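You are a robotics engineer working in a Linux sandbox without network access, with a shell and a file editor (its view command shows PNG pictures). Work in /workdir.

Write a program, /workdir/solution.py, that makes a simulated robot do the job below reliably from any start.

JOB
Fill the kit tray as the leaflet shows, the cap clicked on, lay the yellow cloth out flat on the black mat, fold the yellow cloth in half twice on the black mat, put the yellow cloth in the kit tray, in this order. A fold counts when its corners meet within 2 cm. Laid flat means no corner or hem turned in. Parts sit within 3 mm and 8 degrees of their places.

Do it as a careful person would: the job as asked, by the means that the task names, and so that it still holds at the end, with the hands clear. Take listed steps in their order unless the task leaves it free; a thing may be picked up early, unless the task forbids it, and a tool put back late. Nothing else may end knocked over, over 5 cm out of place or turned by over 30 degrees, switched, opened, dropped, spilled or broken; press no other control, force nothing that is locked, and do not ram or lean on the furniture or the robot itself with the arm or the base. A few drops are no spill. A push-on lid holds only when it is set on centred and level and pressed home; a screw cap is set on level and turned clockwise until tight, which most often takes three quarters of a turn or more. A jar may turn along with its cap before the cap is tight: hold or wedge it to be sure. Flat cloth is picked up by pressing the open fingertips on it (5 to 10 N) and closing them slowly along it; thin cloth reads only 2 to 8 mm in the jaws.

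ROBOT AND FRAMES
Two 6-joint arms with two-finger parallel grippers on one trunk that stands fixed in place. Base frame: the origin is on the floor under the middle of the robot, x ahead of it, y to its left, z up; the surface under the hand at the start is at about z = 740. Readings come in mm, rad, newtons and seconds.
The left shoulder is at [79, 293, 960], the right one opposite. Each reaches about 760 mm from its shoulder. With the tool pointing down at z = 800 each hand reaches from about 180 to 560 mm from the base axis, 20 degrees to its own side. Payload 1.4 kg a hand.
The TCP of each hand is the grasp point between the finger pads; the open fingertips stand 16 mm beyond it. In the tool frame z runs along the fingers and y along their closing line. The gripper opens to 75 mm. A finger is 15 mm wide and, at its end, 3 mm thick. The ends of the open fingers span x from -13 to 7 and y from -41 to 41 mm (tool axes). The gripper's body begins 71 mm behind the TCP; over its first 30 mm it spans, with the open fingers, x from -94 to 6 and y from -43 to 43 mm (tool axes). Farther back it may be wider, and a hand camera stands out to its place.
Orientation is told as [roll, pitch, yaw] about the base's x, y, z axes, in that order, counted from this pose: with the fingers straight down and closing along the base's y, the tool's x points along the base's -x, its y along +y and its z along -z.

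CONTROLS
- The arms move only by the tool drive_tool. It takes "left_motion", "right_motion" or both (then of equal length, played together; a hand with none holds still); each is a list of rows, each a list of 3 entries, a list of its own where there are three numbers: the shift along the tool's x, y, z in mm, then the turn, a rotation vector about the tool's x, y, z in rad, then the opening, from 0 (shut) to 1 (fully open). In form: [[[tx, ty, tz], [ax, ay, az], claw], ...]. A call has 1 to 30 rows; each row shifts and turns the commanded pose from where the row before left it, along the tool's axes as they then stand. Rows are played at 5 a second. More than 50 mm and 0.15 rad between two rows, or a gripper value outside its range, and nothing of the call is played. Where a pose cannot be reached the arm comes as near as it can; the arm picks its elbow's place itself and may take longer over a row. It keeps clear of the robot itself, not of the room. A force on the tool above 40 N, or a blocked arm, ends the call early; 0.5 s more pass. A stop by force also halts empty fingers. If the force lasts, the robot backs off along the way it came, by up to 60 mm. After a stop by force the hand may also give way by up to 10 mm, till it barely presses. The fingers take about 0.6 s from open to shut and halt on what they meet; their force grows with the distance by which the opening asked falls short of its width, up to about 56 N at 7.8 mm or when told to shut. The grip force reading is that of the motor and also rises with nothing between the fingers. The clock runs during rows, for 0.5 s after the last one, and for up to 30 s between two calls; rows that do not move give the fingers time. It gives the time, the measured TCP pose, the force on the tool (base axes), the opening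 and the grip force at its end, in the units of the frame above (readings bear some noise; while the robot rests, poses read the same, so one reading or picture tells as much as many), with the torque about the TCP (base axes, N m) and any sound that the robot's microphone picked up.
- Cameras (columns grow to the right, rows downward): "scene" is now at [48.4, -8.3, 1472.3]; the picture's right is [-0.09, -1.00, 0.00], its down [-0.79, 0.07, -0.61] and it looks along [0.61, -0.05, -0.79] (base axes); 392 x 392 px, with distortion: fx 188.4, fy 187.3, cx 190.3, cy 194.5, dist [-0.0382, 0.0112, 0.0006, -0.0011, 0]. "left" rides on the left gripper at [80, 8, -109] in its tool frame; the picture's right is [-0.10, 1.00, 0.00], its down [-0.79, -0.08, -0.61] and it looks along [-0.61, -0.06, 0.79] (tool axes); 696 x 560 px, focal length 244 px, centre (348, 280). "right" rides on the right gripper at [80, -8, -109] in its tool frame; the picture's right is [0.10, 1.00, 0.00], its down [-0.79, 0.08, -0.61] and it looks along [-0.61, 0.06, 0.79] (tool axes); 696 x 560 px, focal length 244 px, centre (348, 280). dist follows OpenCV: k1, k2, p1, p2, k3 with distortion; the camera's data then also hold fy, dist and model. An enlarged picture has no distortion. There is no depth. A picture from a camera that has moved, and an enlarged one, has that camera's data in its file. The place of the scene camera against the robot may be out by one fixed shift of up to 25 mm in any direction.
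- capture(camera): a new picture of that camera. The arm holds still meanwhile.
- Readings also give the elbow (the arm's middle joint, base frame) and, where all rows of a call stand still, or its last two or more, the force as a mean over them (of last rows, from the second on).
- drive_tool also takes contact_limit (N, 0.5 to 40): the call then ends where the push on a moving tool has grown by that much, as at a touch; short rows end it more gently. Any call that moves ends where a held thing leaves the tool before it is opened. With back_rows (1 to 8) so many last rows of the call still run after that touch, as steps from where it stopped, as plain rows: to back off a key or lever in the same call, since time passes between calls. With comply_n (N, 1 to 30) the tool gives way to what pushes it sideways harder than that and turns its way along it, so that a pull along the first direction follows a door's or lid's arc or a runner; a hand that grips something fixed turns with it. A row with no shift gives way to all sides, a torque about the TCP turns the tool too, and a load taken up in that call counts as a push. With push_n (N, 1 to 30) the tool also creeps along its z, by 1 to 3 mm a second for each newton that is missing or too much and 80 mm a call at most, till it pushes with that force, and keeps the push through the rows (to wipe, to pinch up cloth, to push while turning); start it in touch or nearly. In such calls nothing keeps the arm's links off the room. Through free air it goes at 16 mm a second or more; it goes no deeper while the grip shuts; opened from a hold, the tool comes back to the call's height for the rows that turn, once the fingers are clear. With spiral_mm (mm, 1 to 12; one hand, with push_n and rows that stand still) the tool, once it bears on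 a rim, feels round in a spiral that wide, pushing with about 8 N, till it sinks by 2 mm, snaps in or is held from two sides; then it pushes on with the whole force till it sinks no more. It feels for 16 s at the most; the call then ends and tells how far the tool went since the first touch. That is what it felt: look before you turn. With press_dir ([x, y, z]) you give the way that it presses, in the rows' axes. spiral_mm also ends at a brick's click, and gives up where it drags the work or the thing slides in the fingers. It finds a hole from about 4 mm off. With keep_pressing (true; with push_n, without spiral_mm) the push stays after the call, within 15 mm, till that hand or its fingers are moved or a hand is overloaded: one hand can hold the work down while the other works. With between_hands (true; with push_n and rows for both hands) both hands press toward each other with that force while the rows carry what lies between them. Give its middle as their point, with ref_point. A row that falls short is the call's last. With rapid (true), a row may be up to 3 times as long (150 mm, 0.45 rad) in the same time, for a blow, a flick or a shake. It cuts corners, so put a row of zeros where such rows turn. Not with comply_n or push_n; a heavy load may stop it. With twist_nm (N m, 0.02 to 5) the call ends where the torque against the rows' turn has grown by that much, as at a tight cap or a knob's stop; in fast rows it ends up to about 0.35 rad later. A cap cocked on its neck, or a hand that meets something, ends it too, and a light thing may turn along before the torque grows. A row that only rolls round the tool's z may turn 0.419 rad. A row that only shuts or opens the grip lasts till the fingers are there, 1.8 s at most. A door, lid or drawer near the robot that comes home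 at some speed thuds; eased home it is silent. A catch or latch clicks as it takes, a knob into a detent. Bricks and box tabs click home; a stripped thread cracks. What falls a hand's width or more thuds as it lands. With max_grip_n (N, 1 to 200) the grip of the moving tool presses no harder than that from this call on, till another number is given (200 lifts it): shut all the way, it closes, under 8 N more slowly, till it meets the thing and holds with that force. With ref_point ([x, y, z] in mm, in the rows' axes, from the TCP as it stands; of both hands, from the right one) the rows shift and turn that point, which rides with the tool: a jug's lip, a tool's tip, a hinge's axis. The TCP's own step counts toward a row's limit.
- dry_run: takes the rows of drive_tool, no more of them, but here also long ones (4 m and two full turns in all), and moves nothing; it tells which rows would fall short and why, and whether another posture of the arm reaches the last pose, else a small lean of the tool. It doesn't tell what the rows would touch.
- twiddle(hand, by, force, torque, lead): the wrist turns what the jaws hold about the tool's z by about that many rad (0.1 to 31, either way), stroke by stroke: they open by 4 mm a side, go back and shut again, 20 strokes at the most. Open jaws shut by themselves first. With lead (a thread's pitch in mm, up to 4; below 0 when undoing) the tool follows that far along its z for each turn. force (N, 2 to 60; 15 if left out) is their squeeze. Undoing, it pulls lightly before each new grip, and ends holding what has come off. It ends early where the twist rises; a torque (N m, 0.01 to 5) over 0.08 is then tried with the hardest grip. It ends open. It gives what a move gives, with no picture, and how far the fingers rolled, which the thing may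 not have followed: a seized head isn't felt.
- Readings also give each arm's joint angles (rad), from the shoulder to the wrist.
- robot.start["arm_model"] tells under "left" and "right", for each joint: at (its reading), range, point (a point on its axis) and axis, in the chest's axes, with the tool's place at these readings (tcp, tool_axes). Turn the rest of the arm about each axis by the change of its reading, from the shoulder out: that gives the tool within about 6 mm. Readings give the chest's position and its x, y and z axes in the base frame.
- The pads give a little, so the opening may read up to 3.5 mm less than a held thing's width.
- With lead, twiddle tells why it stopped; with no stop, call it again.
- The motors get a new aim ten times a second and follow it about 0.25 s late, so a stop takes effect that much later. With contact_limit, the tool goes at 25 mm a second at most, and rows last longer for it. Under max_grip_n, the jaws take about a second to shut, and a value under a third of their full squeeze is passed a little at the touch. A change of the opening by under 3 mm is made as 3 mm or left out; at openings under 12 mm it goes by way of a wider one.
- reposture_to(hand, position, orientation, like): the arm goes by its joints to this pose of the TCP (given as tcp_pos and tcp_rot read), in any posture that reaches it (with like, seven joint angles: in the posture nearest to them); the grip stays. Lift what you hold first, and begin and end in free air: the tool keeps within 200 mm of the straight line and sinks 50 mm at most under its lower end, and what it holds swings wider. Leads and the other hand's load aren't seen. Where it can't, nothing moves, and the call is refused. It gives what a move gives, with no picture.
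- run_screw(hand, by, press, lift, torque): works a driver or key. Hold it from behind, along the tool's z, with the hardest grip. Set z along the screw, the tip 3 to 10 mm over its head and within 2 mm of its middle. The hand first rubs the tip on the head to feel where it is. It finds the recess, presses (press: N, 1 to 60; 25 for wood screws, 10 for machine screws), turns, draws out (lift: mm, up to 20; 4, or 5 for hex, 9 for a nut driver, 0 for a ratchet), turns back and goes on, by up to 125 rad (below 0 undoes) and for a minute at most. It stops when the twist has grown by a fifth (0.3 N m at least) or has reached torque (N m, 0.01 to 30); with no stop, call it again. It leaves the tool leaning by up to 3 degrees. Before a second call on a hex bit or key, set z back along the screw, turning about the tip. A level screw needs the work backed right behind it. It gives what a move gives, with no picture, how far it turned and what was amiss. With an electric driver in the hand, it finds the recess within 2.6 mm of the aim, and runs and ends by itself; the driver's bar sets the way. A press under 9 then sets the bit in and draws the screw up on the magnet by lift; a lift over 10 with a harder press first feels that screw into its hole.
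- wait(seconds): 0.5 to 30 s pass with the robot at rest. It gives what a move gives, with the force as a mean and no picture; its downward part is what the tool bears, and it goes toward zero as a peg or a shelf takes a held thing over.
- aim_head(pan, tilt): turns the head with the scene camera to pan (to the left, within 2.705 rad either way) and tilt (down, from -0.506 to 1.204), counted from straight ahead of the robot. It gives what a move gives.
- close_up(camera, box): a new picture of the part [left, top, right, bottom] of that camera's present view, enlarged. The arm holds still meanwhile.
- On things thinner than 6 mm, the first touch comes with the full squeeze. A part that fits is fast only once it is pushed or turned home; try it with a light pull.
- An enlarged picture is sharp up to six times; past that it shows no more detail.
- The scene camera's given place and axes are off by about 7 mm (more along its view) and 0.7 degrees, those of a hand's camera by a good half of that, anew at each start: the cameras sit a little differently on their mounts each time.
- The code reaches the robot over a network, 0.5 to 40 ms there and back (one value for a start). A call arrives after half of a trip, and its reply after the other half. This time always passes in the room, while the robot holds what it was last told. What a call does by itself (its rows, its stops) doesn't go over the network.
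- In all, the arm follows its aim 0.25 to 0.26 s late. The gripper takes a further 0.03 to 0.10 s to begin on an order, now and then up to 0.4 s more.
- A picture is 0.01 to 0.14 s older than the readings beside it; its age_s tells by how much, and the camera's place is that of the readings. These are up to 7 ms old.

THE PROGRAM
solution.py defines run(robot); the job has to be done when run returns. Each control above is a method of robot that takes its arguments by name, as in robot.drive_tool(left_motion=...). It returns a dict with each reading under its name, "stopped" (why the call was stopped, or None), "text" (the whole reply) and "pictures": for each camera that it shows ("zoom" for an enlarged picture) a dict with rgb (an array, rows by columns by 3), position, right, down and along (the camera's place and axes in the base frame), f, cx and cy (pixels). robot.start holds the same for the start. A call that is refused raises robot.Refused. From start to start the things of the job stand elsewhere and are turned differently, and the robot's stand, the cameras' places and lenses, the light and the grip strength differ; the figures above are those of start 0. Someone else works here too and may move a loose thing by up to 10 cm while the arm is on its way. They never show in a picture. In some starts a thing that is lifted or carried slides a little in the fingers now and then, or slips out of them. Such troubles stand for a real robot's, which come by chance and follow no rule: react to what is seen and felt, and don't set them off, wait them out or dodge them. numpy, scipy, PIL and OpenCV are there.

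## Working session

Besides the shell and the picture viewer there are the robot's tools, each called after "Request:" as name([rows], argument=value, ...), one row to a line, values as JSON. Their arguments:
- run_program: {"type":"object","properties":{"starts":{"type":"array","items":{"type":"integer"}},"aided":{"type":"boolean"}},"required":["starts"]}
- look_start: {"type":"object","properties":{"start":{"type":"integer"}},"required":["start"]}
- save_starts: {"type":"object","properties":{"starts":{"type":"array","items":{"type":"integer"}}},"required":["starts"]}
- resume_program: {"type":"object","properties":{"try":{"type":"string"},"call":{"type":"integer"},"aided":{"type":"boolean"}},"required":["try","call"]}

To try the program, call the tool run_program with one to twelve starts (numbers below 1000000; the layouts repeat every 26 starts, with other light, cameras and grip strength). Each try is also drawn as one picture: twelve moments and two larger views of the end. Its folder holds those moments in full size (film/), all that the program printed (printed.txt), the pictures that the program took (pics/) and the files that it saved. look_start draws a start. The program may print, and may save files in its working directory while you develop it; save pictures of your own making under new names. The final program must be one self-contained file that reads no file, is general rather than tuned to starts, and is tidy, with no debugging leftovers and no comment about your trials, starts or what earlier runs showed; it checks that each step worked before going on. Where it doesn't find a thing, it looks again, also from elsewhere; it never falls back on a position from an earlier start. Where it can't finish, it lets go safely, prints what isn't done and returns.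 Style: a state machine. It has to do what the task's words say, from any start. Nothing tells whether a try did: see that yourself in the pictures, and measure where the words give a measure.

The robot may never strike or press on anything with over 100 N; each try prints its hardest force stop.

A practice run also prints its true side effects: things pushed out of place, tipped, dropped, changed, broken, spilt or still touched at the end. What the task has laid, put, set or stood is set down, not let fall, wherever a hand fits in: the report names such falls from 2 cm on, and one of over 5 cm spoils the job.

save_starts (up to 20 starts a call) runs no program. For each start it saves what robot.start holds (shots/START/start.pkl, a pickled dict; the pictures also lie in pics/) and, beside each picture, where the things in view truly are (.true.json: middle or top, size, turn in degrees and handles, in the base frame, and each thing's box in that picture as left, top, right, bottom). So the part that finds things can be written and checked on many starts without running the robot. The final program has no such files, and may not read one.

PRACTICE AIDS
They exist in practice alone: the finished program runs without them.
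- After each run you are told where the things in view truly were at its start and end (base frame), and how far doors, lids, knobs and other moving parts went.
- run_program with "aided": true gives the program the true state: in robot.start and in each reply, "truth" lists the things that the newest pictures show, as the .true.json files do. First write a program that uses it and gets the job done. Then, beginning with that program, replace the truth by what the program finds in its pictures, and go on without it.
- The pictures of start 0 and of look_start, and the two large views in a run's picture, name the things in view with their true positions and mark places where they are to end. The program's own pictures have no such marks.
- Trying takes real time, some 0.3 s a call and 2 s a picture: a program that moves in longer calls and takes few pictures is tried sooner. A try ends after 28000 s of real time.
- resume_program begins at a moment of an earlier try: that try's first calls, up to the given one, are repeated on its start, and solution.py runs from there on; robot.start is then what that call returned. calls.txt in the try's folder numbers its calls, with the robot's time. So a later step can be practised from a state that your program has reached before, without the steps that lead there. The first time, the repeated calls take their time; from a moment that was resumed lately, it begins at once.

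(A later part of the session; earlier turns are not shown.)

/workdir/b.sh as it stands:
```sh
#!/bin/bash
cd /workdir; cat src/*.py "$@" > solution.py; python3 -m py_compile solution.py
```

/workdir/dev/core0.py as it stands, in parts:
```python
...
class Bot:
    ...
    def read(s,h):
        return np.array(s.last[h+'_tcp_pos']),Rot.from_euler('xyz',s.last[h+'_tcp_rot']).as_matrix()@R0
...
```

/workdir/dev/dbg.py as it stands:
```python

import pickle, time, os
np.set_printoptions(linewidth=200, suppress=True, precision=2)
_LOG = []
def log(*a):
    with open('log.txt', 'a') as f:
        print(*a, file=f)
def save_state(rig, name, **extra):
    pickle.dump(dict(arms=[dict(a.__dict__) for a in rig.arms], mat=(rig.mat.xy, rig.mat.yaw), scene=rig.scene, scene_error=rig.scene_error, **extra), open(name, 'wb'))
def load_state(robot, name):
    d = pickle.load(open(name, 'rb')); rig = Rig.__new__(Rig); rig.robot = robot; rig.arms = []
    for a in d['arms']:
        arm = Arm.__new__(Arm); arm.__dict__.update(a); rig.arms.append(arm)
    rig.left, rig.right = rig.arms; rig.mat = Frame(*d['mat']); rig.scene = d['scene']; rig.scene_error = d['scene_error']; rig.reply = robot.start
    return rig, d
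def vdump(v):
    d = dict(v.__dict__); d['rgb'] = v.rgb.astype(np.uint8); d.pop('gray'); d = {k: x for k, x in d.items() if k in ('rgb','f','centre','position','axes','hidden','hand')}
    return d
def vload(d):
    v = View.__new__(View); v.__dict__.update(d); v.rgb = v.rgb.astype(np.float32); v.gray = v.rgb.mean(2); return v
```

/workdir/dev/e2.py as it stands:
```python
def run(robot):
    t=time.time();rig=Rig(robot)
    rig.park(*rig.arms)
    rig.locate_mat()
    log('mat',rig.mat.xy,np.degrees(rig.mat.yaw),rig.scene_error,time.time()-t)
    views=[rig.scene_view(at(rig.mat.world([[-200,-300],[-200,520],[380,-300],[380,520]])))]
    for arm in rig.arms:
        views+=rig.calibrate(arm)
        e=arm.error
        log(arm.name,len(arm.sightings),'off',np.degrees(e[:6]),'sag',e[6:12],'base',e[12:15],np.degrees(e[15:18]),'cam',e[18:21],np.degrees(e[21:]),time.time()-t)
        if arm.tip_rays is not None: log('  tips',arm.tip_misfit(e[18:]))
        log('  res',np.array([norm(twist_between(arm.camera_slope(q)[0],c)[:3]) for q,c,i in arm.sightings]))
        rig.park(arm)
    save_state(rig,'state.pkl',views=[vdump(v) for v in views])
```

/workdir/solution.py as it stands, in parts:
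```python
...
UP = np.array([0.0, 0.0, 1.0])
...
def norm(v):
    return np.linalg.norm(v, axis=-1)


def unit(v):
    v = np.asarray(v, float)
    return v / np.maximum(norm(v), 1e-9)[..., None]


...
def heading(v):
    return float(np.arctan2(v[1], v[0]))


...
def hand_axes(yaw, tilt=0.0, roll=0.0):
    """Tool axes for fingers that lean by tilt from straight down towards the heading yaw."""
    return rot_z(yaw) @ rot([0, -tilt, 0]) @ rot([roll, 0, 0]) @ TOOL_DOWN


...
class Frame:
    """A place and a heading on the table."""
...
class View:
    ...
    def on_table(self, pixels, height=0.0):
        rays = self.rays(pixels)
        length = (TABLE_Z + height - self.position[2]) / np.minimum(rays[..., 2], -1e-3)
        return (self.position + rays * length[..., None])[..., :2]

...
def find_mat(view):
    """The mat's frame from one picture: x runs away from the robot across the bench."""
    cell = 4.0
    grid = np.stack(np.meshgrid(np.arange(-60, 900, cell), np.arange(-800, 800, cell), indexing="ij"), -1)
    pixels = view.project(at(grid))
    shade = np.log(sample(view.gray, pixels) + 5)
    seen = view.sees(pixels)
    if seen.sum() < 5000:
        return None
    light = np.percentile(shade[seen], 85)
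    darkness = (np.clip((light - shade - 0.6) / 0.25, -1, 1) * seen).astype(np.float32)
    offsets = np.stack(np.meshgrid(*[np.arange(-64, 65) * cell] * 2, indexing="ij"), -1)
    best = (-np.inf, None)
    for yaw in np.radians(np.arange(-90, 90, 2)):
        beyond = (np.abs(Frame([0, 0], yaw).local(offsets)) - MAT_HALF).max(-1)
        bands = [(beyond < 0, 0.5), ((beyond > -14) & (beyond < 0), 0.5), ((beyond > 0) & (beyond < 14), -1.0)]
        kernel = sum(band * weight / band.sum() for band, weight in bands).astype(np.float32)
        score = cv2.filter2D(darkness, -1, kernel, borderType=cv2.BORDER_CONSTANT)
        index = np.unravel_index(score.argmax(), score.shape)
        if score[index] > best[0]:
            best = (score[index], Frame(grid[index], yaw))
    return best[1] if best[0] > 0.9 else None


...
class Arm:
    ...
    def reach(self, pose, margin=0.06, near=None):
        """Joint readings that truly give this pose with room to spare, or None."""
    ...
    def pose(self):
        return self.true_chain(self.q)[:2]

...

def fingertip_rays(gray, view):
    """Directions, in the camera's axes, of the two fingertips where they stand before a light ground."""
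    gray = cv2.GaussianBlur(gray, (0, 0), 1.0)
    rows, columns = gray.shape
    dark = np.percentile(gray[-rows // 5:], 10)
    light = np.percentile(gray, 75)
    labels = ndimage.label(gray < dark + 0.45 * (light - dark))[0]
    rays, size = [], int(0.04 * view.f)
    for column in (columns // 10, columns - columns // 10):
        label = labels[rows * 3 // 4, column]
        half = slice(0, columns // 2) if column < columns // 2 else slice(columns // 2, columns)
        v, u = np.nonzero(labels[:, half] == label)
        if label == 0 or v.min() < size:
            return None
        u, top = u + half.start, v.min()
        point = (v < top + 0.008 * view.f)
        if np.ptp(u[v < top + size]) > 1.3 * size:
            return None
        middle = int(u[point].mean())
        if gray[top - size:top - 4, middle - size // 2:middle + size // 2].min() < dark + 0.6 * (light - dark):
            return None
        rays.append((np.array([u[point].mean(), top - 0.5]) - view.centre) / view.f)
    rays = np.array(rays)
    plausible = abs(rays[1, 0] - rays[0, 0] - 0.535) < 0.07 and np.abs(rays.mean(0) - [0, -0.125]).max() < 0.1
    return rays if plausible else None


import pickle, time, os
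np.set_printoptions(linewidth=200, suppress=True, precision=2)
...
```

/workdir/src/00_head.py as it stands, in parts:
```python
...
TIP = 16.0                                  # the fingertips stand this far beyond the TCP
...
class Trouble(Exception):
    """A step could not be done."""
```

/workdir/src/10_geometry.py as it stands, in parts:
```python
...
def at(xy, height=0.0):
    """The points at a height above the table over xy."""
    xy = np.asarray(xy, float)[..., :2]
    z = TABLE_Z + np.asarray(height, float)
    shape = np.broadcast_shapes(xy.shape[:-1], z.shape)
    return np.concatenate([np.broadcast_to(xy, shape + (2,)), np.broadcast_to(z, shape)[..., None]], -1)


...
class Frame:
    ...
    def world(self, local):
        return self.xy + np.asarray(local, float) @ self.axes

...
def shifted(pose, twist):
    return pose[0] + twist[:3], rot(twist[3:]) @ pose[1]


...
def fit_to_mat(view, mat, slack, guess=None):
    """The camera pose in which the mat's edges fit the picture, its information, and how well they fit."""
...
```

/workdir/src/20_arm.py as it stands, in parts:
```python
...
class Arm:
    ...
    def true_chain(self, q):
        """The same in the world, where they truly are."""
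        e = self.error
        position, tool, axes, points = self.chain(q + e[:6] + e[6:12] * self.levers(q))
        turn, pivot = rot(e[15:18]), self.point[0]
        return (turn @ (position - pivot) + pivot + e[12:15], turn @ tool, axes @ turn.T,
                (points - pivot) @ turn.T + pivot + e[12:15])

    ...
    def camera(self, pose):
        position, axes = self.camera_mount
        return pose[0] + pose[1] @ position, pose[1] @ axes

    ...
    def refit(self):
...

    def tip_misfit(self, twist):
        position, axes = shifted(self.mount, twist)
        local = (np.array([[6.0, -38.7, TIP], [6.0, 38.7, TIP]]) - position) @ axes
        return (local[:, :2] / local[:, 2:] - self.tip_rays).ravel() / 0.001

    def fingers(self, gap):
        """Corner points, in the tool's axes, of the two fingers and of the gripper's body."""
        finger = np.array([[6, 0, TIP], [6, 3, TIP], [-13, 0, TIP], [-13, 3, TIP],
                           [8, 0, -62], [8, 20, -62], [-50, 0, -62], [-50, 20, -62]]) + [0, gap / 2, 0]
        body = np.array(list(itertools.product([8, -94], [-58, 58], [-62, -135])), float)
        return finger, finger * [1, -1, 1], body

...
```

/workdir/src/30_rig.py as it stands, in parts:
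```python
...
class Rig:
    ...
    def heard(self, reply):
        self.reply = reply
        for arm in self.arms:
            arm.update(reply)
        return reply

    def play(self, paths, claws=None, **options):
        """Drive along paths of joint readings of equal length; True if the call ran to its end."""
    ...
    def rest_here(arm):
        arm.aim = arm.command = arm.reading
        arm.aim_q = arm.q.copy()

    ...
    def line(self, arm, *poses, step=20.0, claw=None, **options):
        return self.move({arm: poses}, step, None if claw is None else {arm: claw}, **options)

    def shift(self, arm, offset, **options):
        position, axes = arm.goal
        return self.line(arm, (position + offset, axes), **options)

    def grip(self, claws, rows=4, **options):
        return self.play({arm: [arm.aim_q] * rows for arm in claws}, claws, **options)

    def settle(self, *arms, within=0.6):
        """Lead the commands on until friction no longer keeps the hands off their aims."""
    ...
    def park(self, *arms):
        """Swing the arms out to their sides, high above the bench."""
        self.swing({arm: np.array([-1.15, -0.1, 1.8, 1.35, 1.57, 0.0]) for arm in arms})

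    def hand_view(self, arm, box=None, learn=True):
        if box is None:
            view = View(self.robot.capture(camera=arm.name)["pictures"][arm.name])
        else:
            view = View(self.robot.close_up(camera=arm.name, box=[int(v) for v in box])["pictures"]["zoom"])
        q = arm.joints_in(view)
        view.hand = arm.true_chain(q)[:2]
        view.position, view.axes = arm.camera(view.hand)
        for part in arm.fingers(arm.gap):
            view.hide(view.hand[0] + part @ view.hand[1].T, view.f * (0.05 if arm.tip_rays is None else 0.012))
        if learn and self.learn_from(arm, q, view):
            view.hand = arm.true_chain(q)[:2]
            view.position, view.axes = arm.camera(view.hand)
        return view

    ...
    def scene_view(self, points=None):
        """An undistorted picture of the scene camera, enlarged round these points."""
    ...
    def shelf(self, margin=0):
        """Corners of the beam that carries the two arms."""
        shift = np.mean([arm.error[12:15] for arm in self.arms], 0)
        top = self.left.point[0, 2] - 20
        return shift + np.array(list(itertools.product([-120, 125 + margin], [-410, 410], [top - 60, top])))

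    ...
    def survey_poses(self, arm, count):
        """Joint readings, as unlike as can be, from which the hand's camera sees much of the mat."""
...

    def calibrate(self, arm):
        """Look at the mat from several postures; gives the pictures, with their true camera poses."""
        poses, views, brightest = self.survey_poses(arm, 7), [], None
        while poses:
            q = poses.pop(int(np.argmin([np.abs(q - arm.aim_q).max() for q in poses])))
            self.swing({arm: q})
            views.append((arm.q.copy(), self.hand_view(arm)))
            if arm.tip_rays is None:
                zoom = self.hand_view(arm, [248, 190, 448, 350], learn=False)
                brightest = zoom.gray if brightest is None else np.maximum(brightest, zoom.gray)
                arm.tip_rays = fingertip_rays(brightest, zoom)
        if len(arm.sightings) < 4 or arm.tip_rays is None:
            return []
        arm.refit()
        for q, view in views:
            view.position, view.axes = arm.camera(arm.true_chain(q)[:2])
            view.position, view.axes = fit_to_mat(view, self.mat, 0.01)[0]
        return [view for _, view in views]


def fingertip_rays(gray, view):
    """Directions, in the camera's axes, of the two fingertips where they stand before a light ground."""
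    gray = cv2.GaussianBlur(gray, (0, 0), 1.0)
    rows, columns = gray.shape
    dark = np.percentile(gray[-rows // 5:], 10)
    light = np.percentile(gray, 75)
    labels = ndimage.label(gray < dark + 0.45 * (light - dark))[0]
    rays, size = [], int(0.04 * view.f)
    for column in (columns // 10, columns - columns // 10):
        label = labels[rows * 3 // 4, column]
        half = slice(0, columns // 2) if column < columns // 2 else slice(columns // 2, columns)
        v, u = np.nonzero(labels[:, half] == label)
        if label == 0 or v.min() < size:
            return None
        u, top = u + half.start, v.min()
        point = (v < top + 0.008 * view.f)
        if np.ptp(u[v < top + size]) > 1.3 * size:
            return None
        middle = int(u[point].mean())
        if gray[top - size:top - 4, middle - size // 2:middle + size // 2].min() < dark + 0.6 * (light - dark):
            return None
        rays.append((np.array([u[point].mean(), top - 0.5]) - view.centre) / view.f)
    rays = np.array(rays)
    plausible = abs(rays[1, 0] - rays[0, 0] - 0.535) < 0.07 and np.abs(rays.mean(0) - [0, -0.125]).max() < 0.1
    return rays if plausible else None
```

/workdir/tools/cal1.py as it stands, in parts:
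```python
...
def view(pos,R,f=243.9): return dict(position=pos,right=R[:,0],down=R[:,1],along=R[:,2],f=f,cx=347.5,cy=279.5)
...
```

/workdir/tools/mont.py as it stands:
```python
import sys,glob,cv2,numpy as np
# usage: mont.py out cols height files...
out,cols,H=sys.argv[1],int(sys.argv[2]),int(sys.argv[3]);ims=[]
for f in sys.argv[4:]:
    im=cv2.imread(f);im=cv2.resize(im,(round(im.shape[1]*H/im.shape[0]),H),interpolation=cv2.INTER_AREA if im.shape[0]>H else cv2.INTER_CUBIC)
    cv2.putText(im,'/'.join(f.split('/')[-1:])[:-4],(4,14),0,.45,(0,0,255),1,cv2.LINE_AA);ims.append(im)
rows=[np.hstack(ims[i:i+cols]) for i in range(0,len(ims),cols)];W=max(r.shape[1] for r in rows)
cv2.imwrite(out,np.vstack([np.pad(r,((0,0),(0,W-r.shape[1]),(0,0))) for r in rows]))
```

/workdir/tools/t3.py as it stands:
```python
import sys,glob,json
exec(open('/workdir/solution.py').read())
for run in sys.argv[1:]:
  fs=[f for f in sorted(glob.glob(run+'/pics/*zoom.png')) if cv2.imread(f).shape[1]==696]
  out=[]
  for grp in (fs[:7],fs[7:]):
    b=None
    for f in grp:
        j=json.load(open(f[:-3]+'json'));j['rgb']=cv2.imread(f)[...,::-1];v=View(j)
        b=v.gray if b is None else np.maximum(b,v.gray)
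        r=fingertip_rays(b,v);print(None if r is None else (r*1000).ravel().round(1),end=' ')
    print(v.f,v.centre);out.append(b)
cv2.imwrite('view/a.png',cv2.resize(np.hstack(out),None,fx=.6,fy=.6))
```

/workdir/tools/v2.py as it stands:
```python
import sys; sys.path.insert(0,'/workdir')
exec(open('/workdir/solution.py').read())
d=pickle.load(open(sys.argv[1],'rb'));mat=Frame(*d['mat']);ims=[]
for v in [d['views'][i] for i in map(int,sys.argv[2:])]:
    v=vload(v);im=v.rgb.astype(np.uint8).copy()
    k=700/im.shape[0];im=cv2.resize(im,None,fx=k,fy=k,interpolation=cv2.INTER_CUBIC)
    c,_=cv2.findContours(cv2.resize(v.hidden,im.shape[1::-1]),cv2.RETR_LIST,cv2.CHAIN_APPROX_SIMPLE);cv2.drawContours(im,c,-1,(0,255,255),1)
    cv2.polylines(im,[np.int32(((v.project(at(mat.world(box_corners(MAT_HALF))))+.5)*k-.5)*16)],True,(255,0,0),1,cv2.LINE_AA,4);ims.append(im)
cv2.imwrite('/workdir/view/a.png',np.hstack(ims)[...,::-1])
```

View /workdir/view/a.png

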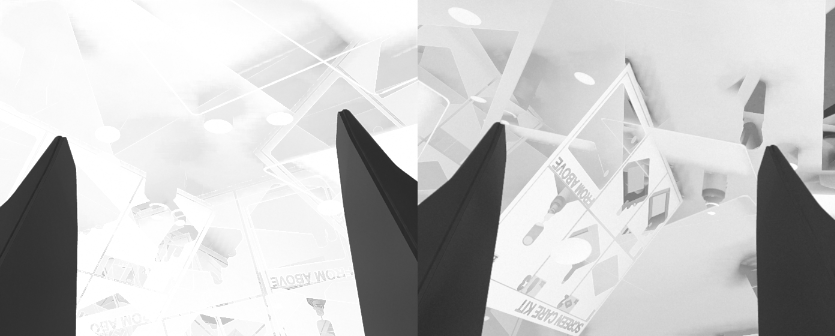

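```bash
cd /workdir; sed -i 's/> 1.3 \* size:/> 2 * size:/' src/30_rig.py; ./b.sh dev/dbg.py dev/e2.py; python3 tools/t3.py runs/008_start17 runs/008_start16 2>/dev/null
```

```text
[-291.7 -103.5  267.4 -156.5] [-291.6 -104.6  267.4 -156.5] [-291.6 -104.6  267.2 -156.5] [-291.6 -104.6  267.2 -156.5] [-291.6 -104.6  267.4 -156.5] [-291.6 -103.5  267.4 -156.5] [-291.5 -103.5  267.4 -156.5] 848.7 [347.5 314.3]
None None [-251.8 -130.6  286.6  -85.8] [-251.7 -130.6  286.5  -85.8] [-251.7 -130.6  286.3  -85.8] [-251.5 -130.6  286.3  -85.8] [-251.6 -130.6  286.3  -85.8] 848.7 [347.5 314.3]
None None None None None None None 848.7 [347.5 314.3]
None None None None None None None 848.7 [347.5 314.3]
```

```bash
cd /workdir; python3 tools/mont.py view/b.png 7 200 $(for f in runs/008_start16/pics/*zoom.png; do python3 -c "import cv2,sys; print('$f') if cv2.imread('$f').shape[1]==696 else 0"; done); python3 -c "
import cv2,numpy as np
a=cv2.imread('view/a.png');b=cv2.imread('view/b.png');cv2.imwrite('view/a.png',np.vstack([np.pad(a,((0,0),(0,b.shape[1]-a.shape[1]),(0,0))),b]))"
```

```text
(no output)
```

View /workdir/view/a.png

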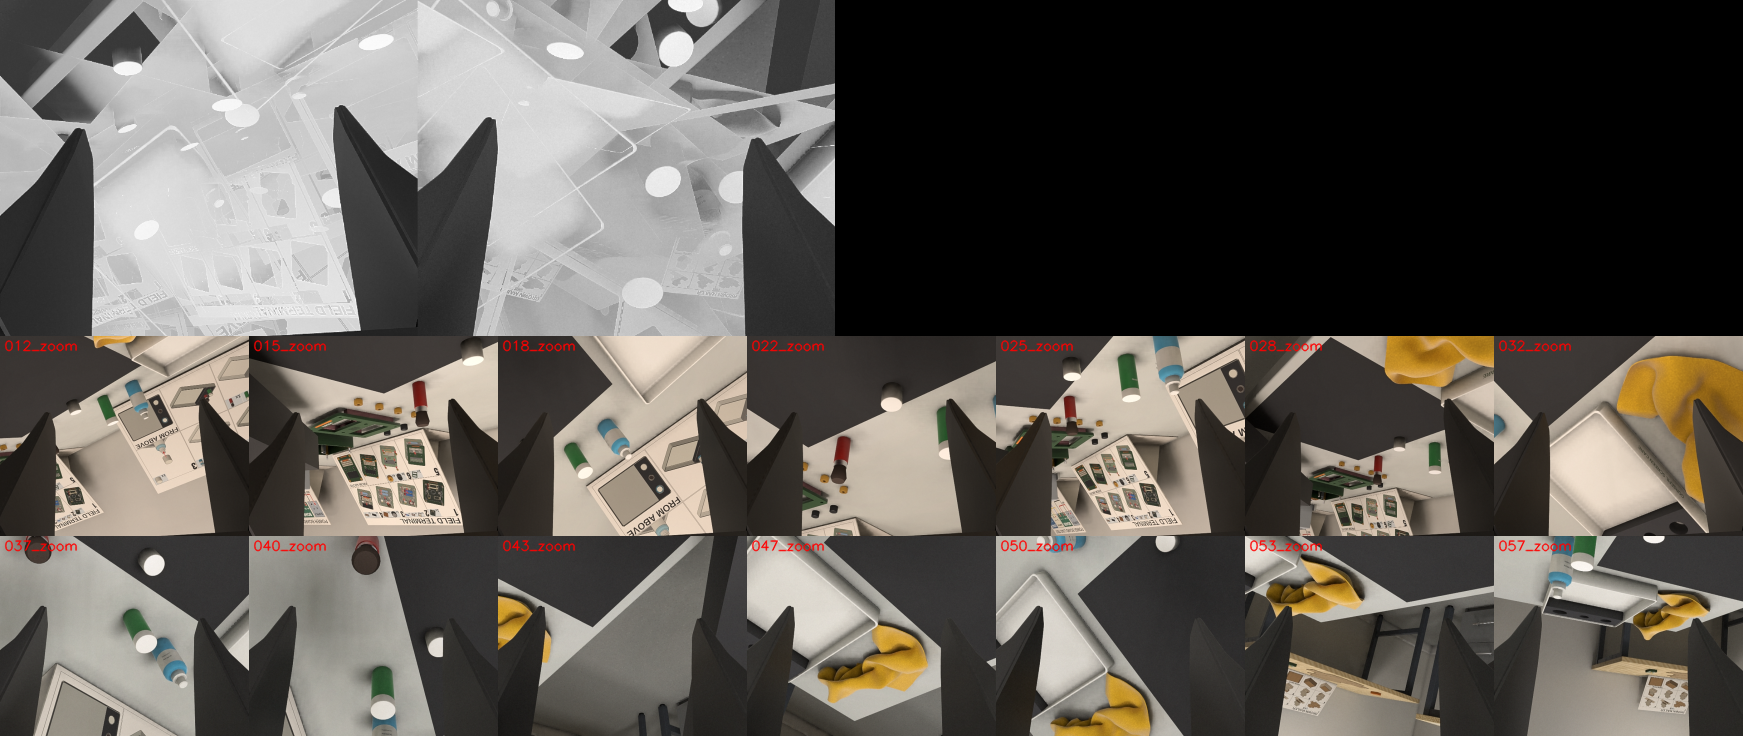

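```bash
cd /workdir; python3 - <<'E'
s=open('solution.py').read()
a=s.index('def fingertip_rays');b=s.index('import pickle')
f=s[a:b]
i=0
while 'return None' in f:
    i+=1;f=f.replace('return None',f'print("fail{i}",column,dark,light,v.min()); return  None',1)
open('/tmp/sol.py','w').write(s[:a]+f+s[b:])
E
sed 's#/workdir/solution.py#/tmp/sol.py#' tools/t3.py > /tmp/t3.py; python3 /tmp/t3.py runs/008_start16 2>/dev/null | tr '\n' ' '
```

```text
fail1 69 35.695145 179.93451 0 None fail1 69 40.42003 199.40219 0 None fail1 69 41.702576 204.83493 0 None fail1 69 41.704086 205.59972 0 None fail3 69 42.402287 208.97098 213 None fail3 69 42.402287 209.03381 213 None fail3 69 43.85775 213.28876 213 None 848.7 [347.5 314.3] fail1 627 39.238907 173.49506 0 None fail1 627 42.24459 174.87311 0 None fail1 627 42.286972 176.3439 0 None fail1 627 42.73736 187.00328 0 None fail1 627 43.47602 192.38092 0 None fail2 627 43.50488 195.73267 158 None fail2 627 43.971943 197.97488 203 None 848.7 [347.5 314.3] 
```

```bash
cd /workdir; python3 - <<'E'
s=open('src/30_rig.py').read()
a=s.index('def fingertip_rays')
s=s[:a]+'''def fingertip_rays(gray, view):
    """Directions, in the camera's axes, of the two fingertips where they stand before a light ground."""
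    gray = cv2.GaussianBlur(gray, (0, 0), 1.0)
    dark, light = np.percentile(gray[-len(gray) // 5:], 10), np.percentile(gray, 75)
    shade = np.clip((gray - dark) / (light - dark) * 2.5 - 0.4, 0, 1)
    size = int(0.04 * view.f)
    v, u = np.mgrid[-size:size + 1, -size:size + 1]
    rays = []
    for side in (-1, 1):
        # A fingertip is a narrow dark wedge that points up the picture and inwards.
        across = u * side
        finger = (v > 2) & (across > -0.1 * v) & (across < 0.55 * v)
        ground = (v < -3) | (across < -0.3 * v - size / 3) | (across > v + size / 3)
        score = cv2.filter2D(shade, -1, (ground / ground.sum() - finger / finger.sum()).astype(np.float32))
        columns = (np.arange(gray.shape[1]) - view.centre[0]) / view.f
        score[:, np.abs(columns - side * 0.268) > 0.1] = 0
        score[:size] = score[-size:] = 0
        row, column = np.unravel_index(score.argmax(), score.shape)
        patch = shade[row - size // 2:row + size // 2, column - size // 2:column + size // 2] < 0.5
        labels = ndimage.label(patch)[0]
        rows, columns = np.nonzero(patch & (labels == labels[-1, size // 2 + side * size // 8]))
        if score.max() < 0.8 or len(rows) == 0 or rows.min() == 0:
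            return None
        point = rows < rows.min() + 0.008 * view.f
        tip = np.array([column + columns[point].mean(), row + rows.min() - 0.5]) - size // 2
        rays.append((tip - view.centre) / view.f)
    rays = np.array(rays)
    return rays if abs(rays[1, 0] - rays[0, 0] - 0.535) < 0.07 else None

'''
open('src/30_rig.py','w').write(s)
E
./b.sh dev/dbg.py dev/e2.py; python3 tools/t3.py runs/008_start17 runs/008_start16 2>/dev/null
```

```text
[-291.5 -103.5  267.1 -155.3] [-291.6 -103.5  267.  -155.3] [-291.7 -103.5  267.  -155.3] [-291.5 -103.5  267.1 -155.3] [-291.5 -103.5  267.1 -155.3] [-291.5 -103.5  267.2 -155.3] [-291.4 -103.5  267.3 -155.3] 848.7 [347.5 314.3]
None [-251.7 -130.6  286.8  -85.8] [-251.6 -130.6  286.6  -85.8] [-251.5 -130.6  286.5  -85.8] [-251.5 -130.6  286.3  -85.8] [-251.5 -130.6  286.3  -85.8] [-251.6 -130.6  286.3  -85.8] 848.7 [347.5 314.3]
None None None None None [-281.5 -218.9  259.7 -163.5] [-281.1 -218.9  259.8 -163.5] 848.7 [347.5 314.3]
None None None None None None [-269.2 -140.   256.4  -99.9] 848.7 [347.5 314.3]
```

```bash
cd /workdir; python3 - <<'E'
s=open('src/30_rig.py').read()
a=s.index('def fingertip_rays')
s=s[:a]+'''def fingertip_rays(gray, view, expected):
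    """Directions, in the camera's axes, of the two fingertips where they stand before a light ground."""
    gray = cv2.GaussianBlur(gray, (0, 0), 1.0)
    dark, light = np.percentile(gray[-len(gray) // 5:], 10), np.percentile(gray, 75)
    shade = np.clip((gray - dark) / (light - dark) * 2.5 - 0.4, 0, 1)
    size = int(0.04 * view.f)
    half = size // 2
    v, u = np.mgrid[-5 * size:5 * size + 1, -3 * size:3 * size + 1]
    rays = []
    for side, ray in zip((-1, 1), expected):
        # A fingertip is the point of a long dark wedge that leans inwards.
        across, near = u * side, np.maximum(np.abs(u), np.abs(v)) <= size
        finger = (v > 2) & (across > 0.05 * v - 3) & (across < 0.5 * v)
        ground = near & ((v < -3) | (across < -0.3 * v - size / 3) | (across > v + size / 3))
        kernel = ground / ground.sum() - finger / finger.sum() - (finger & near) / (finger & near).sum()
        score = cv2.filter2D(shade, -1, kernel.astype(np.float32))
        score[:, np.abs((np.arange(gray.shape[1]) - view.centre[0]) / view.f - ray[0]) > 0.1] = 0
        score[:size] = score[-size:] = 0
        row, column = np.unravel_index(score.argmax(), score.shape)
        if score[row, column] < 0.75:
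            return None
        patch = shade[row - half:row + half, column - half:column + half] < 0.5
        labels = ndimage.label(patch)[0]
        rows, columns = np.nonzero(patch & (labels == labels[-1, half + side * half // 4]))
        if len(rows) == 0 or rows.min() == 0:
            return None
        point = rows < rows.min() + 0.008 * view.f
        tip = np.array([column + columns[point].mean(), row + rows.min() - 0.5]) - half
        rays.append((tip - view.centre) / view.f)
    spread = np.abs(np.diff(rays - expected, axis=0))
    return np.array(rays) if (spread < [0.07, 0.02]).all() else None

'''
s=s.replace("fingertip_rays(brightest, zoom)","fingertip_rays(brightest, zoom, arm.tip_directions(np.zeros(6)))")
open('src/30_rig.py','w').write(s)
s=open('src/20_arm.py').read()
a=s.index("    def tip_misfit");b=s.index("    def fingers")
s=s[:a]+'''    def tip_directions(self, twist):
        """Where the open fingertips' near corners lie for a camera that sits off its mount by twist."""
        position, axes = shifted(self.mount, twist)
        local = (np.array([[6.0, -38.7, TIP], [6.0, 38.7, TIP]]) - position) @ axes
        return local[:, :2] / local[:, 2:]

    def tip_misfit(self, twist):
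        return (self.tip_directions(twist) - self.tip_rays).ravel() / 0.001

'''+s[b:]
open('src/20_arm.py','w').write(s)
E
sed -i 's/r=fingertip_rays(b,v)/r=fingertip_rays(b,v,np.array([[-.268,-.103],[.266,-.148]]) if grp[0]==fs[0] else np.array([[-.266,-.153],[.266,-.107]]))/' tools/t3.py
./b.sh dev/dbg.py dev/e2.py; python3 tools/t3.py runs/008_start17 runs/008_start16 2>/dev/null
```

```text
[-291.5 -103.5  267.1 -155.3] [-291.6 -103.5  267.  -155.3] [-291.7 -103.5  267.  -155.3] [-291.5 -103.5  267.1 -155.3] [-291.5 -103.5  267.1 -155.3] [-291.5 -103.5  267.2 -155.3] [-291.4 -103.5  267.3 -155.3] 848.7 [347.5 314.3]
None [-251.7 -130.6  286.8  -85.8] [-251.6 -130.6  286.6  -85.8] [-251.5 -130.6  286.5  -85.8] [-251.5 -130.6  286.3  -85.8] [-251.5 -130.6  286.3  -85.8] [-251.6 -130.6  286.3  -85.8] 848.7 [347.5 314.3]
None None None None None None None 848.7 [347.5 314.3]
None None None None None None [-269.2 -140.   256.4  -99.9] 848.7 [347.5 314.3]
```

```bash
cd /workdir; python3 - <<'E'
s=open('src/30_rig.py').read()
a=s.index("    def calibrate(self, arm):");b=s.index("def fingertip_rays")
s=s[:a]+'''    def locate_fingers(self, arm):
        """Learn how the camera sits on the hand from the fingertips, held up before the room's walls."""
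        brightest = 0
        for swing, wrist in itertools.product((0.0, 0.4, -0.5, -1.0), (0.2, -0.3)):
            self.swing({arm: np.array([swing, -0.3, 1.9, wrist, 1.57, 0.0])}, claws={arm: 1.0})
            view = self.hand_view(arm, [248, 190, 448, 350], learn=False)
            brightest = np.maximum(brightest, view.gray)
            arm.tip_rays = fingertip_rays(brightest, view, arm.tip_directions(np.zeros(6)))
            if arm.tip_rays is not None:
                return arm.refit()
        raise Trouble(f"the {arm.name} camera does not show its fingertips")

    def calibrate(self, arm):
        """Look at the mat from several postures; gives the pictures, with their true camera poses."""
        poses, views = self.survey_poses(arm, 7), []
        while poses:
            q = poses.pop(int(np.argmin([np.abs(q - arm.aim_q).max() for q in poses])))
            self.swing({arm: q})
            views.append((arm.q.copy(), self.hand_view(arm)))
        if len(arm.sightings) < 4:
            raise Trouble(f"the {arm.name} camera does not show the mat")
        for q, view in views:
            view.position, view.axes = arm.camera(arm.true_chain(q)[:2])
            view.position, view.axes = fit_to_mat(view, self.mat, 0.01)[0]
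        return [view for _, view in views]


'''+s[b:]
s=s.replace("view.f * (0.05 if arm.tip_rays is None else 0.012))","view.f * 0.012)")
open('src/30_rig.py','w').write(s)
s=open('dev/e2.py').read()
s=s.replace("        views+=rig.calibrate(arm)","        rig.locate_fingers(arm)\n        views+=rig.calibrate(arm)")
s=s.replace("    views=[rig.scene_view(at(rig.mat.world([[-200,-300],[-200,520],[380,-300],[380,520]])))]\n","    views=[]\n")
s=s.replace("    save_state(","    views.insert(0,rig.scene_view(at(rig.mat.world([[-200,-300],[-200,520],[380,-300],[380,520]]))))\n    save_state(")
open('dev/e2.py','w').write(s)
E
./b.sh dev/dbg.py dev/e2.py
```

```text
(no output)
```

Request:
run_program(starts=[16,14])

```text
start 16: the program ran to its end; ended at 58 s after 50 calls; force stops 0; side effects: none; picture: runs/009_start16/film.png
truly, at the start (base frame, mm): screen spray middle [545.0, -217.0, 784.0], turned -69.0 degrees; dust brush middle [352.0, -346.0, 776.0], turned -124.0 degrees; swab tube middle [483.0, -255.0, 773.0], turned 131.0 degrees; spray cap middle [406.0, -228.0, 753.0], turned -134.0 degrees; yellow cloth middle [486.0, 100.0, 758.0], its own corners [[581.0, 169.0, 742.0], [512.0, 98.0, 741.0], [483.0, -9.0, 741.0], [422.0, 170.0, 741.0]], 32% lying open; black mat top [309.0, -146.0, 740.0], turned -135.0 degrees; kit tray top [600.0, -29.0, 744.0], turned -135.0 degrees; thumb nut middle [247.0, -396.0, 745.0], turned -135.0 degrees; thumb nut middle [284.0, -433.0, 745.0], turned -135.0 degrees; thumb nut middle [321.0, -470.0, 745.0], turned -135.0 degrees; thumb nut middle [358.0, -506.0, 745.0], turned -135.0 degrees; face plate middle [223.0, -534.0, 755.0], turned -135.0 degrees; panel rest middle [223.0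, -534.0, 746.0], turned -135.0 degrees; kit tray middle [622.0, -7.0, 755.0], turned -135.0 degrees; encoder knob middle [339.0, -608.0, 747.0], turned -135.0 degrees; care kit leaflet middle [754.0, -324.0, 873.0], turned -144.0 degrees
truly, at the end (base frame, mm): screen spray middle [545.0, -217.0, 784.0], turned -69.0 degrees; dust brush middle [352.0, -346.0, 776.0], turned -124.0 degrees; swab tube middle [483.0, -255.0, 773.0], turned 131.0 degrees; spray cap middle [406.0, -228.0, 753.0], turned -134.0 degrees; yellow cloth middle [486.0, 100.0, 758.0], its own corners [[581.0, 169.0, 742.0], [512.0, 98.0, 741.0], [483.0, -9.0, 741.0], [422.0, 170.0, 741.0]], 32% lying open; black mat top [309.0, -146.0, 740.0], turned -135.0 degrees; kit tray top [600.0, -29.0, 744.0], turned -135.0 degrees; face plate middle [223.0, -534.0, 755.0], turned -135.0 degrees; panel rest middle [223.0, -534.0, 746.0], turned -135.0 degrees; terminal case middle [99.0, -658.0, 766.0], turned -135.0 degrees; thumb nut middle [247.0, -396.0, 745.0], turned -135.0 degrees; thumb nut middle [284.0, -433.0, 745.0], turned -135.0 degrees; thumb nut middle [321.0, -470.0, 745.0], turned -135.0 degrees; encoder knob middle [297.0, -651.0, 747.0], turned -135.0 degrees; thumb nut middle [358.0, -506.0, 745.0], turned -135.0 degrees; encoder knob middle [339.0, -608.0, 747.0], turned -135.0 degrees

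start 14: the program ran to its end; ended at 56 s after 42 calls; force stops 0; side effects: none; picture: runs/009_start14/film.png
truly, at the start (base frame, mm): screen spray middle [640.0, -219.0, 784.0], turned -47.0 degrees; dust brush middle [585.0, -173.0, 776.0], turned 101.0 degrees; swab tube middle [591.0, -88.0, 773.0], turned 122.0 degrees; spray cap middle [489.0, -113.0, 753.0], turned 57.0 degrees; yellow cloth middle [362.0, 198.0, 759.0], its own corners [[320.0, 298.0, 741.0], [368.0, 220.0, 741.0], [449.0, 172.0, 757.0], [278.0, 156.0, 741.0]], 30% lying open; black mat top [422.0, -135.0, 740.0], turned -90.0 degrees; kit tray top [545.0, 154.0, 744.0], turned -90.0 degrees; kit tray middle [545.0, 185.0, 755.0], turned -90.0 degrees; thumb nut middle [555.0, -355.0, 745.0], turned -90.0 degrees; thumb nut middle [607.0, -355.0, 745.0], turned -90.0 degrees; face plate middle [635.0, -470.0, 755.0], turned -90.0 degrees; panel rest middle [635.0, -470.0, 746.0], turned -90.0 degrees
truly, at the end (base frame, mm): screen spray middle [640.0, -219.0, 784.0], turned -47.0 degrees; dust brush middle [585.0, -173.0, 776.0], turned 101.0 degrees; swab tube middle [591.0, -88.0, 773.0], turned 122.0 degrees; spray cap middle [489.0, -113.0, 753.0], turned 57.0 degrees; yellow cloth middle [362.0, 198.0, 759.0], its own corners [[320.0, 298.0, 741.0], [368.0, 220.0, 741.0], [449.0, 172.0, 757.0], [278.0, 156.0, 741.0]], 30% lying open; black mat top [422.0, -135.0, 740.0], turned -90.0 degrees; kit tray top [545.0, 154.0, 744.0], turned -90.0 degrees
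```

```bash
cd /workdir; for d in $(ls -d runs/* | tail -2); do echo $d; cat $d/log.txt; done; python3 tools/v2.py $(ls -d runs/*start16 | tail -1)/state.pkl 0 3
```

```text
runs/009_start14
mat [ 420. -112.] 0.0 [ 2.09 13.39 -6.26 -0.02  0.   -0.  ] 4.68549656867981
left 7 off [-0.03  0.33  0.15 -0.55  0.22 -4.49] sag [0.   0.02 0.03 0.09 0.12 0.  ] base [-0.43 22.7   1.36] [-0.17 -1.14  0.05] cam [-9.    1.72  8.09] [ 0.17 -0.22  0.19] 24.404940128326416
  tips [ 1.02  0.   -0.84  0.35]
  res [0.88 1.7  1.59 1.08 1.8  1.17 1.68]
right 7 off [-0.12 -0.08 -1.    0.73 -0.55  5.22] sag [0.   0.02 0.03 0.12 0.1  0.01] base [-2.27 18.06 -1.46] [ 0.05 -0.33 -0.22] cam [ 3.71  2.78 -0.27] [-0.22  0.01  0.2 ] 48.94821310043335
  tips [ 1.05  0.28 -0.95  0.1 ]
  res [2.26 1.05 1.7  0.85 0.68 0.82 1.82]
runs/009_start16
mat [ 328. -144.] -46.0 [ 1.05  1.51  7.44  0.01 -0.   -0.01] 4.905837059020996
left 7 off [ 0.42  0.45 -0.13 -0.93  1.51  0.25] sag [0.   0.02 0.03 0.09 0.13 0.  ] base [24.26  7.21  2.48] [ 0.04 -1.15 -0.74] cam [-1.69  0.08 -8.7 ] [0.17 0.2  0.22] 26.546591758728027
  tips [ 0.75 -0.07 -0.66  0.34]
  res [0.88 0.38 1.76 1.28 1.68 2.09 1.99]
right 7 off [-0.26  0.41 -0.5  -2.35  1.38  0.34] sag [0.   0.02 0.03 0.1  0.12 0.  ] base [5.47 6.38 1.76] [ 0.27 -0.96 -0.46] cam [ 1.46 -0.4  -1.44] [-0.64  0.04  0.22] 50.59583401679993
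  tips [ 0.62 -0.08 -0.79  0.18]
  res [0.46 2.12 0.78 0.76 1.28 1.58 2.38]
```

View /workdir/view/a.png

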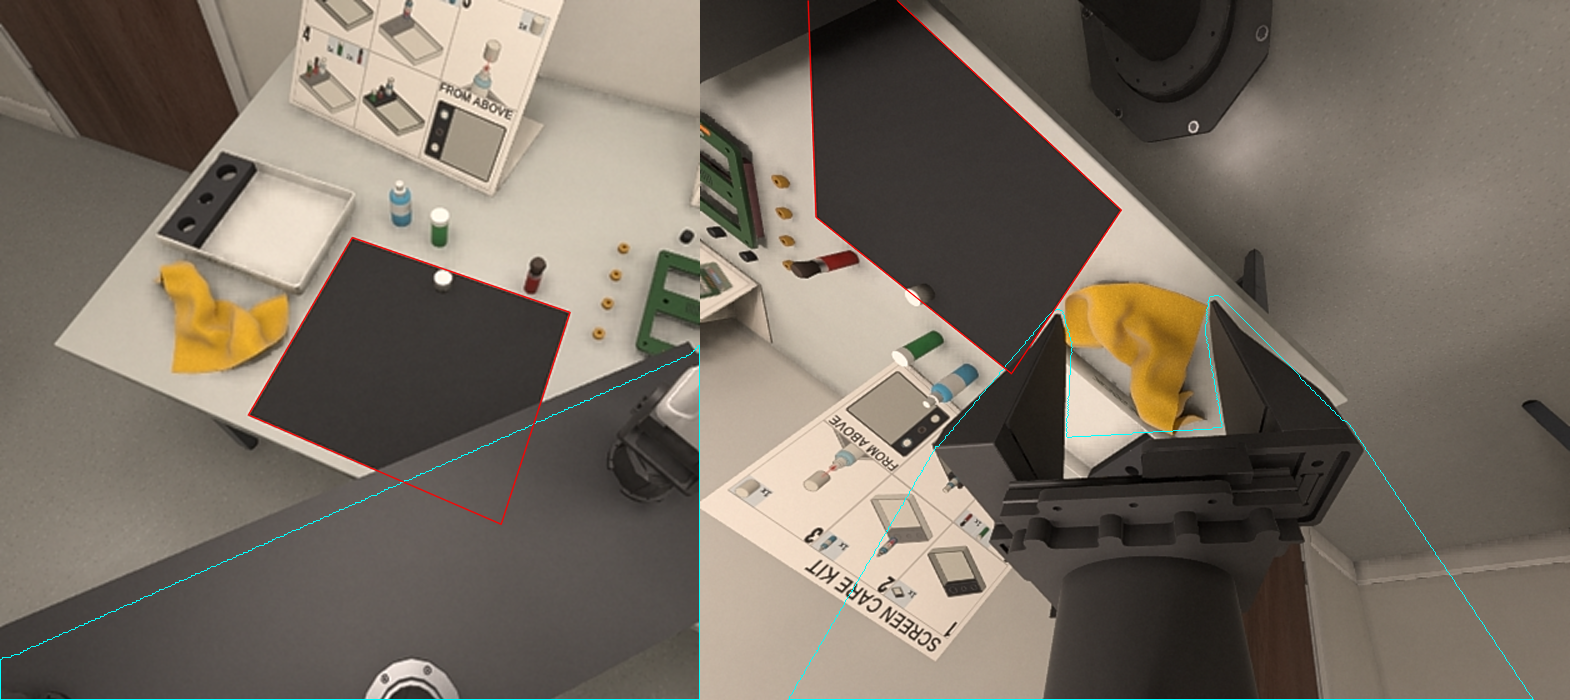

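```bash
cd /workdir; python3 - <<'E'
exec(open('/workdir/solution.py').read())
d=pickle.load(open('runs/009_start16/state.pkl','rb'));v=vload(d['views'][0])
for z in (880,893,905): print(z,v.on_table(np.array([[0,626],[688,341],[350,482]])*392/700,z-740)-[15,7])
E
sed -i 's/\[-120, 125 + margin\], \[-410, 410\], \[top - 60, top\]/[-120, 150 + margin], [-450, 450], [top - 60, top]/' src/30_rig.py
cat >> dev/dbg.py <<'E'
def truth_frame(rig, truth):
    m = [t for t in truth if t['name'] == 'black mat'][0]
    F = Frame(m['top'][:2], np.radians(m['yaw'] + 90))
    return lambda p: np.concatenate([rig.mat.world(F.local(np.array(p, float))), np.array(p, float)[..., 2:]], -1)
def thing(truth, name, key='centre'):
    return next((t for t in truth if t['name'] == name and key in t), None)
E
cat > dev/c0.py <<'E'
class X:
    def __init__(s, robot, state):
        s.robot = robot; s.rig, s.d = load_state(robot, state); s.rig.heard(robot.start)
        for a in s.rig.arms:
            if norm(a.aim[0] - a.reading[0]) > 12: s.rig.rest_here(a)
        s.T = robot.capture(camera='scene')['truth']; s.W = truth_frame(s.rig, s.T); s.n = 0
    def snap(s, name, pts=None):
        rig = s.rig
        v = rig.scene_view(at(rig.mat.world([[-170,-190],[-170,330],[230,-190],[230,330]])) if pts is None else pts)
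        s.n += 1; cv2.imwrite(f's{s.n:02d}_{name}.png', v.rgb[..., ::-1].astype(np.uint8))
        return s.cloth(name)
    def cloth(s, name=''):
        c = thing(s.robot.capture(camera='scene')['truth'], 'yellow cloth')
        if c is None: log(name, 'no cloth'); return
        C = s.W(c['own_corners']); s.C = C
        log(name, 'corners', np.round(C).astype(int).tolist(), 'sides', norm(C - np.roll(C, -1, 0)).round(), {k: v for k, v in c.items() if k not in ('name', 'centre', 'corners', 'own_corners', 'box')})
        return C
    def hsnap(s, arm, name):
        v = s.rig.hand_view(arm, learn=False); s.n += 1; cv2.imwrite(f's{s.n:02d}_{name}.png', v.rgb[..., ::-1].astype(np.uint8))
    def tcp(s, tip, R): return np.asarray(tip) - R @ [-3, 0, TIP] + UP * 10 * abs(R[2, 0])
    def over(s, arm, xy, R, h, claw=None):
        q = arm.reach((s.tcp(at(xy, h), R), R)); assert q is not None, 'unreachable'
        s.rig.swing({arm: q}, claws=None if claw is None else {arm: claw})
    def pinch(s, arm, xy, R, opening=30, push=6, rows=8, h=0):
        rig = s.rig
        rig.line(arm, (s.tcp(at(xy, h + 12), R), R), claw=opening / 75); rig.settle(arm)
        pd = (R.T @ -UP).tolist()
        rig.line(arm, (s.tcp(at(xy, h + 3), R), R), step=4)
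        rig.play({arm: [arm.aim_q] * 5}, push_n=push, press_dir=pd)
        log(' pressed tip', arm.pose[0] + arm.pose[1] @ [-3, 0, TIP], 'want', xy, arm.force, rig.reply['stopped'], rig.reply['text'].split('head pan')[-1][20:])
        rig.play({arm: [arm.aim_q] * rows}, {arm: np.linspace(opening / 75, 0, rows + 1)[1:]}, push_n=push, press_dir=pd)
        log(' closed', arm.gap, arm.pose[0] + arm.pose[1] @ [-3, 0, TIP], arm.force, rig.reply[arm.name + '_finger_force'], rig.reply['stopped'])
    def cap_away(s):
        rig = s.rig; a = rig.right; p = s.W(thing(s.T, 'spray cap')['centre'])[:2]; R = hand_axes(heading(p - a.base), .2)
        s.over(a, p, R, 130); rig.line(a, (at(p, 45), R)); rig.settle(a); rig.line(a, (at(p, 21), R), step=10); rig.settle(a)
        rig.grip({a: 0}, 6, max_grip_n=15); log('cap gap', a.gap); rig.shift(a, UP * 100)
        p = rig.mat.world([-60, -300]); R = hand_axes(0, .2); s.over(a, p, R, 100); rig.line(a, (at(p, 21), R), step=10); rig.grip({a: .6}, 4, max_grip_n=200); rig.shift(a, UP * 120); rig.park(a)
E
cat > dev/c1.py <<'E'
def run(robot):
    x = X(robot, '/workdir/runs/009_start14/state.pkl'); rig = x.rig; a = rig.left
    x.cap_away(); C = x.snap('start')
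    c = C[3, :2]; mid = x.W(thing(x.T, 'yellow cloth')['centre'])[:2]; d = unit(mid - c); p = c + d * 20
    R = hand_axes(heading(d) - np.pi / 2)
    x.over(a, p, R, 100, claw=.4); x.hsnap(a, 'above')
    x.pinch(a, p, R); x.hsnap(a, 'pinched')
    rig.shift(a, UP * 40, step=10); x.hsnap(a, 'lift40'); log(a.gap, rig.reply['stopped'])
    rig.line(a, (at([400, 100], 200), hand_axes(-.5))); x.snap('lift200'); x.hsnap(a, 'lift200')
    rig.line(a, (at([400, 0], 380), hand_axes(-.7, .6))); x.snap('lift380'); x.hsnap(a, 'lift380'); log(a.gap, rig.reply['stopped'])
    rig.line(a, (at([500, -150], 300), hand_axes(-.7, .6))); rig.line(a, (at([420, -80], 100), hand_axes(-.7, .3)), (at([300, 30], 30), hand_axes(-.7, .1))); x.snap('laid')
    rig.grip({a: .6}); rig.shift(a, UP * 100); rig.park(a); x.snap('end')
    save_state(rig, 'state.pkl')
E
./b.sh dev/dbg.py dev/c0.py dev/c1.py
```

```text
880 [[ 168.43  313.14]
 [ 155.38 -420.65]
 [ 161.64  -17.39]]
893 [[ 165.1   305.4 ]
 [ 152.34 -412.2 ]
 [ 158.47  -17.84]]
905 [[ 162.03  298.25]
 [ 149.54 -404.4 ]
 [ 155.54  -18.26]]
```

Request:
resume_program(try="runs/009_start14", call=41, aided=true)

```text
start 14: the program crashed; ended at 104 s after 35 calls; force stops 0; side effects: care cloth is still touched; picture: runs/010_start14/film.png
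truly, at the start (base frame, mm): screen spray middle [640.0, -219.0, 784.0], turned -47.0 degrees; dust brush middle [585.0, -173.0, 776.0], turned 101.0 degrees; swab tube middle [591.0, -88.0, 773.0], turned 122.0 degrees; spray cap middle [489.0, -113.0, 753.0], turned 57.0 degrees; yellow cloth middle [362.0, 198.0, 759.0], its own corners [[320.0, 298.0, 741.0], [368.0, 220.0, 741.0], [449.0, 172.0, 757.0], [278.0, 156.0, 741.0]], 30% lying open; black mat top [422.0, -135.0, 740.0], turned -90.0 degrees; kit tray top [545.0, 154.0, 744.0], turned -90.0 degrees; kit tray middle [545.0, 185.0, 755.0], turned -90.0 degrees; thumb nut middle [555.0, -355.0, 745.0], turned -90.0 degrees; thumb nut middle [607.0, -355.0, 745.0], turned -90.0 degrees; face plate middle [635.0, -470.0, 755.0], turned -90.0 degrees; panel rest middle [635.0, -470.0, 746.0], turned -90.0 degrees
truly, at the end (base frame, mm): screen spray middle [640.0, -219.0, 784.0], turned -47.0 degrees; dust brush middle [585.0, -173.0, 776.0], turned 101.0 degrees; swab tube middle [591.0, -88.0, 773.0], turned 122.0 degrees; spray cap middle [360.0, -435.0, 753.0], turned 42.0 degrees; yellow cloth middle [386.0, 111.0, 794.0], its own corners [[329.0, 203.0, 746.0], [364.0, 175.0, 741.0], [434.0, 92.0, 741.0], [400.0, 66.0, 902.0]], 20% lying open; black mat top [422.0, -135.0, 740.0], turned -90.0 degrees; kit tray top [545.0, 154.0, 744.0], turned -90.0 degrees; kit tray middle [545.0, 185.0, 755.0], turned -90.0 degrees
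Traceback (most recent call last):
  File "solution.py", line 823, in run
    rig.line(a, (at([400, 0], 380), hand_axes(-.7, .6))); x.snap('lift380'); x.hsnap(a, 'lift380'); log(a.gap, rig.reply['stopped'])
    ~~~~~~~~^^^^^^^^^^^^^^^^^^^^^^^^^^^^^^^^^^^^^^^^^^^^
  File "solution.py", line 534, in line
    return self.move({arm: poses}, step, None if claw is None else {arm: claw}, **options)
           ~~~~~~~~~^^^^^^^^^^^^^^^^^^^^^^^^^^^^^^^^^^^^^^^^^^^^^^^^^^^^^^^^^^^^^^^^^^^^^^
  File "solution.py", line 531, in move
    return self.play({arm: self.joint_path(arm, poses[arm]) for arm in goals}, claws, **options)
                           ~~~~~~~~~~~~~~~^^^^^^^^^^^^^^^^^
  File "solution.py", line 516, in joint_path
    raise Trouble(f"the {arm.name} hand cannot reach {np.round(pose[0])}")
<run_path>.Trouble: the left hand cannot reach [ 400.    0. 1120.]
```

```bash
cd /workdir; d=$(ls -d runs/* | tail -1); cat $d/log.txt; python3 tools/mont.py view/a.png 4 380 $d/s[0-9]*.png
```

```text
cap gap 24.4
start corners [[318, 321, 741], [366, 243, 741], [447, 195, 757], [276, 179, 741]] sides [ 92.  96. 172. 148.] {'top_z': 803.0, 'lies_open': 0.3}
 pressed tip [293.91 187.46 743.18] want [293.89 187.94] [-1.8  0.8  8. ] None 3]
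 closed 2.1 [295.89 188.86 743.01] [0.  0.1 9.2] 50.0 None
2.1 None
lift200 corners [[327, 226, 746], [362, 198, 741], [432, 115, 741], [398, 89, 902]] sides [ 45. 109. 167. 219.] {'top_z': 923.0, 'lies_open': 0.2}
```

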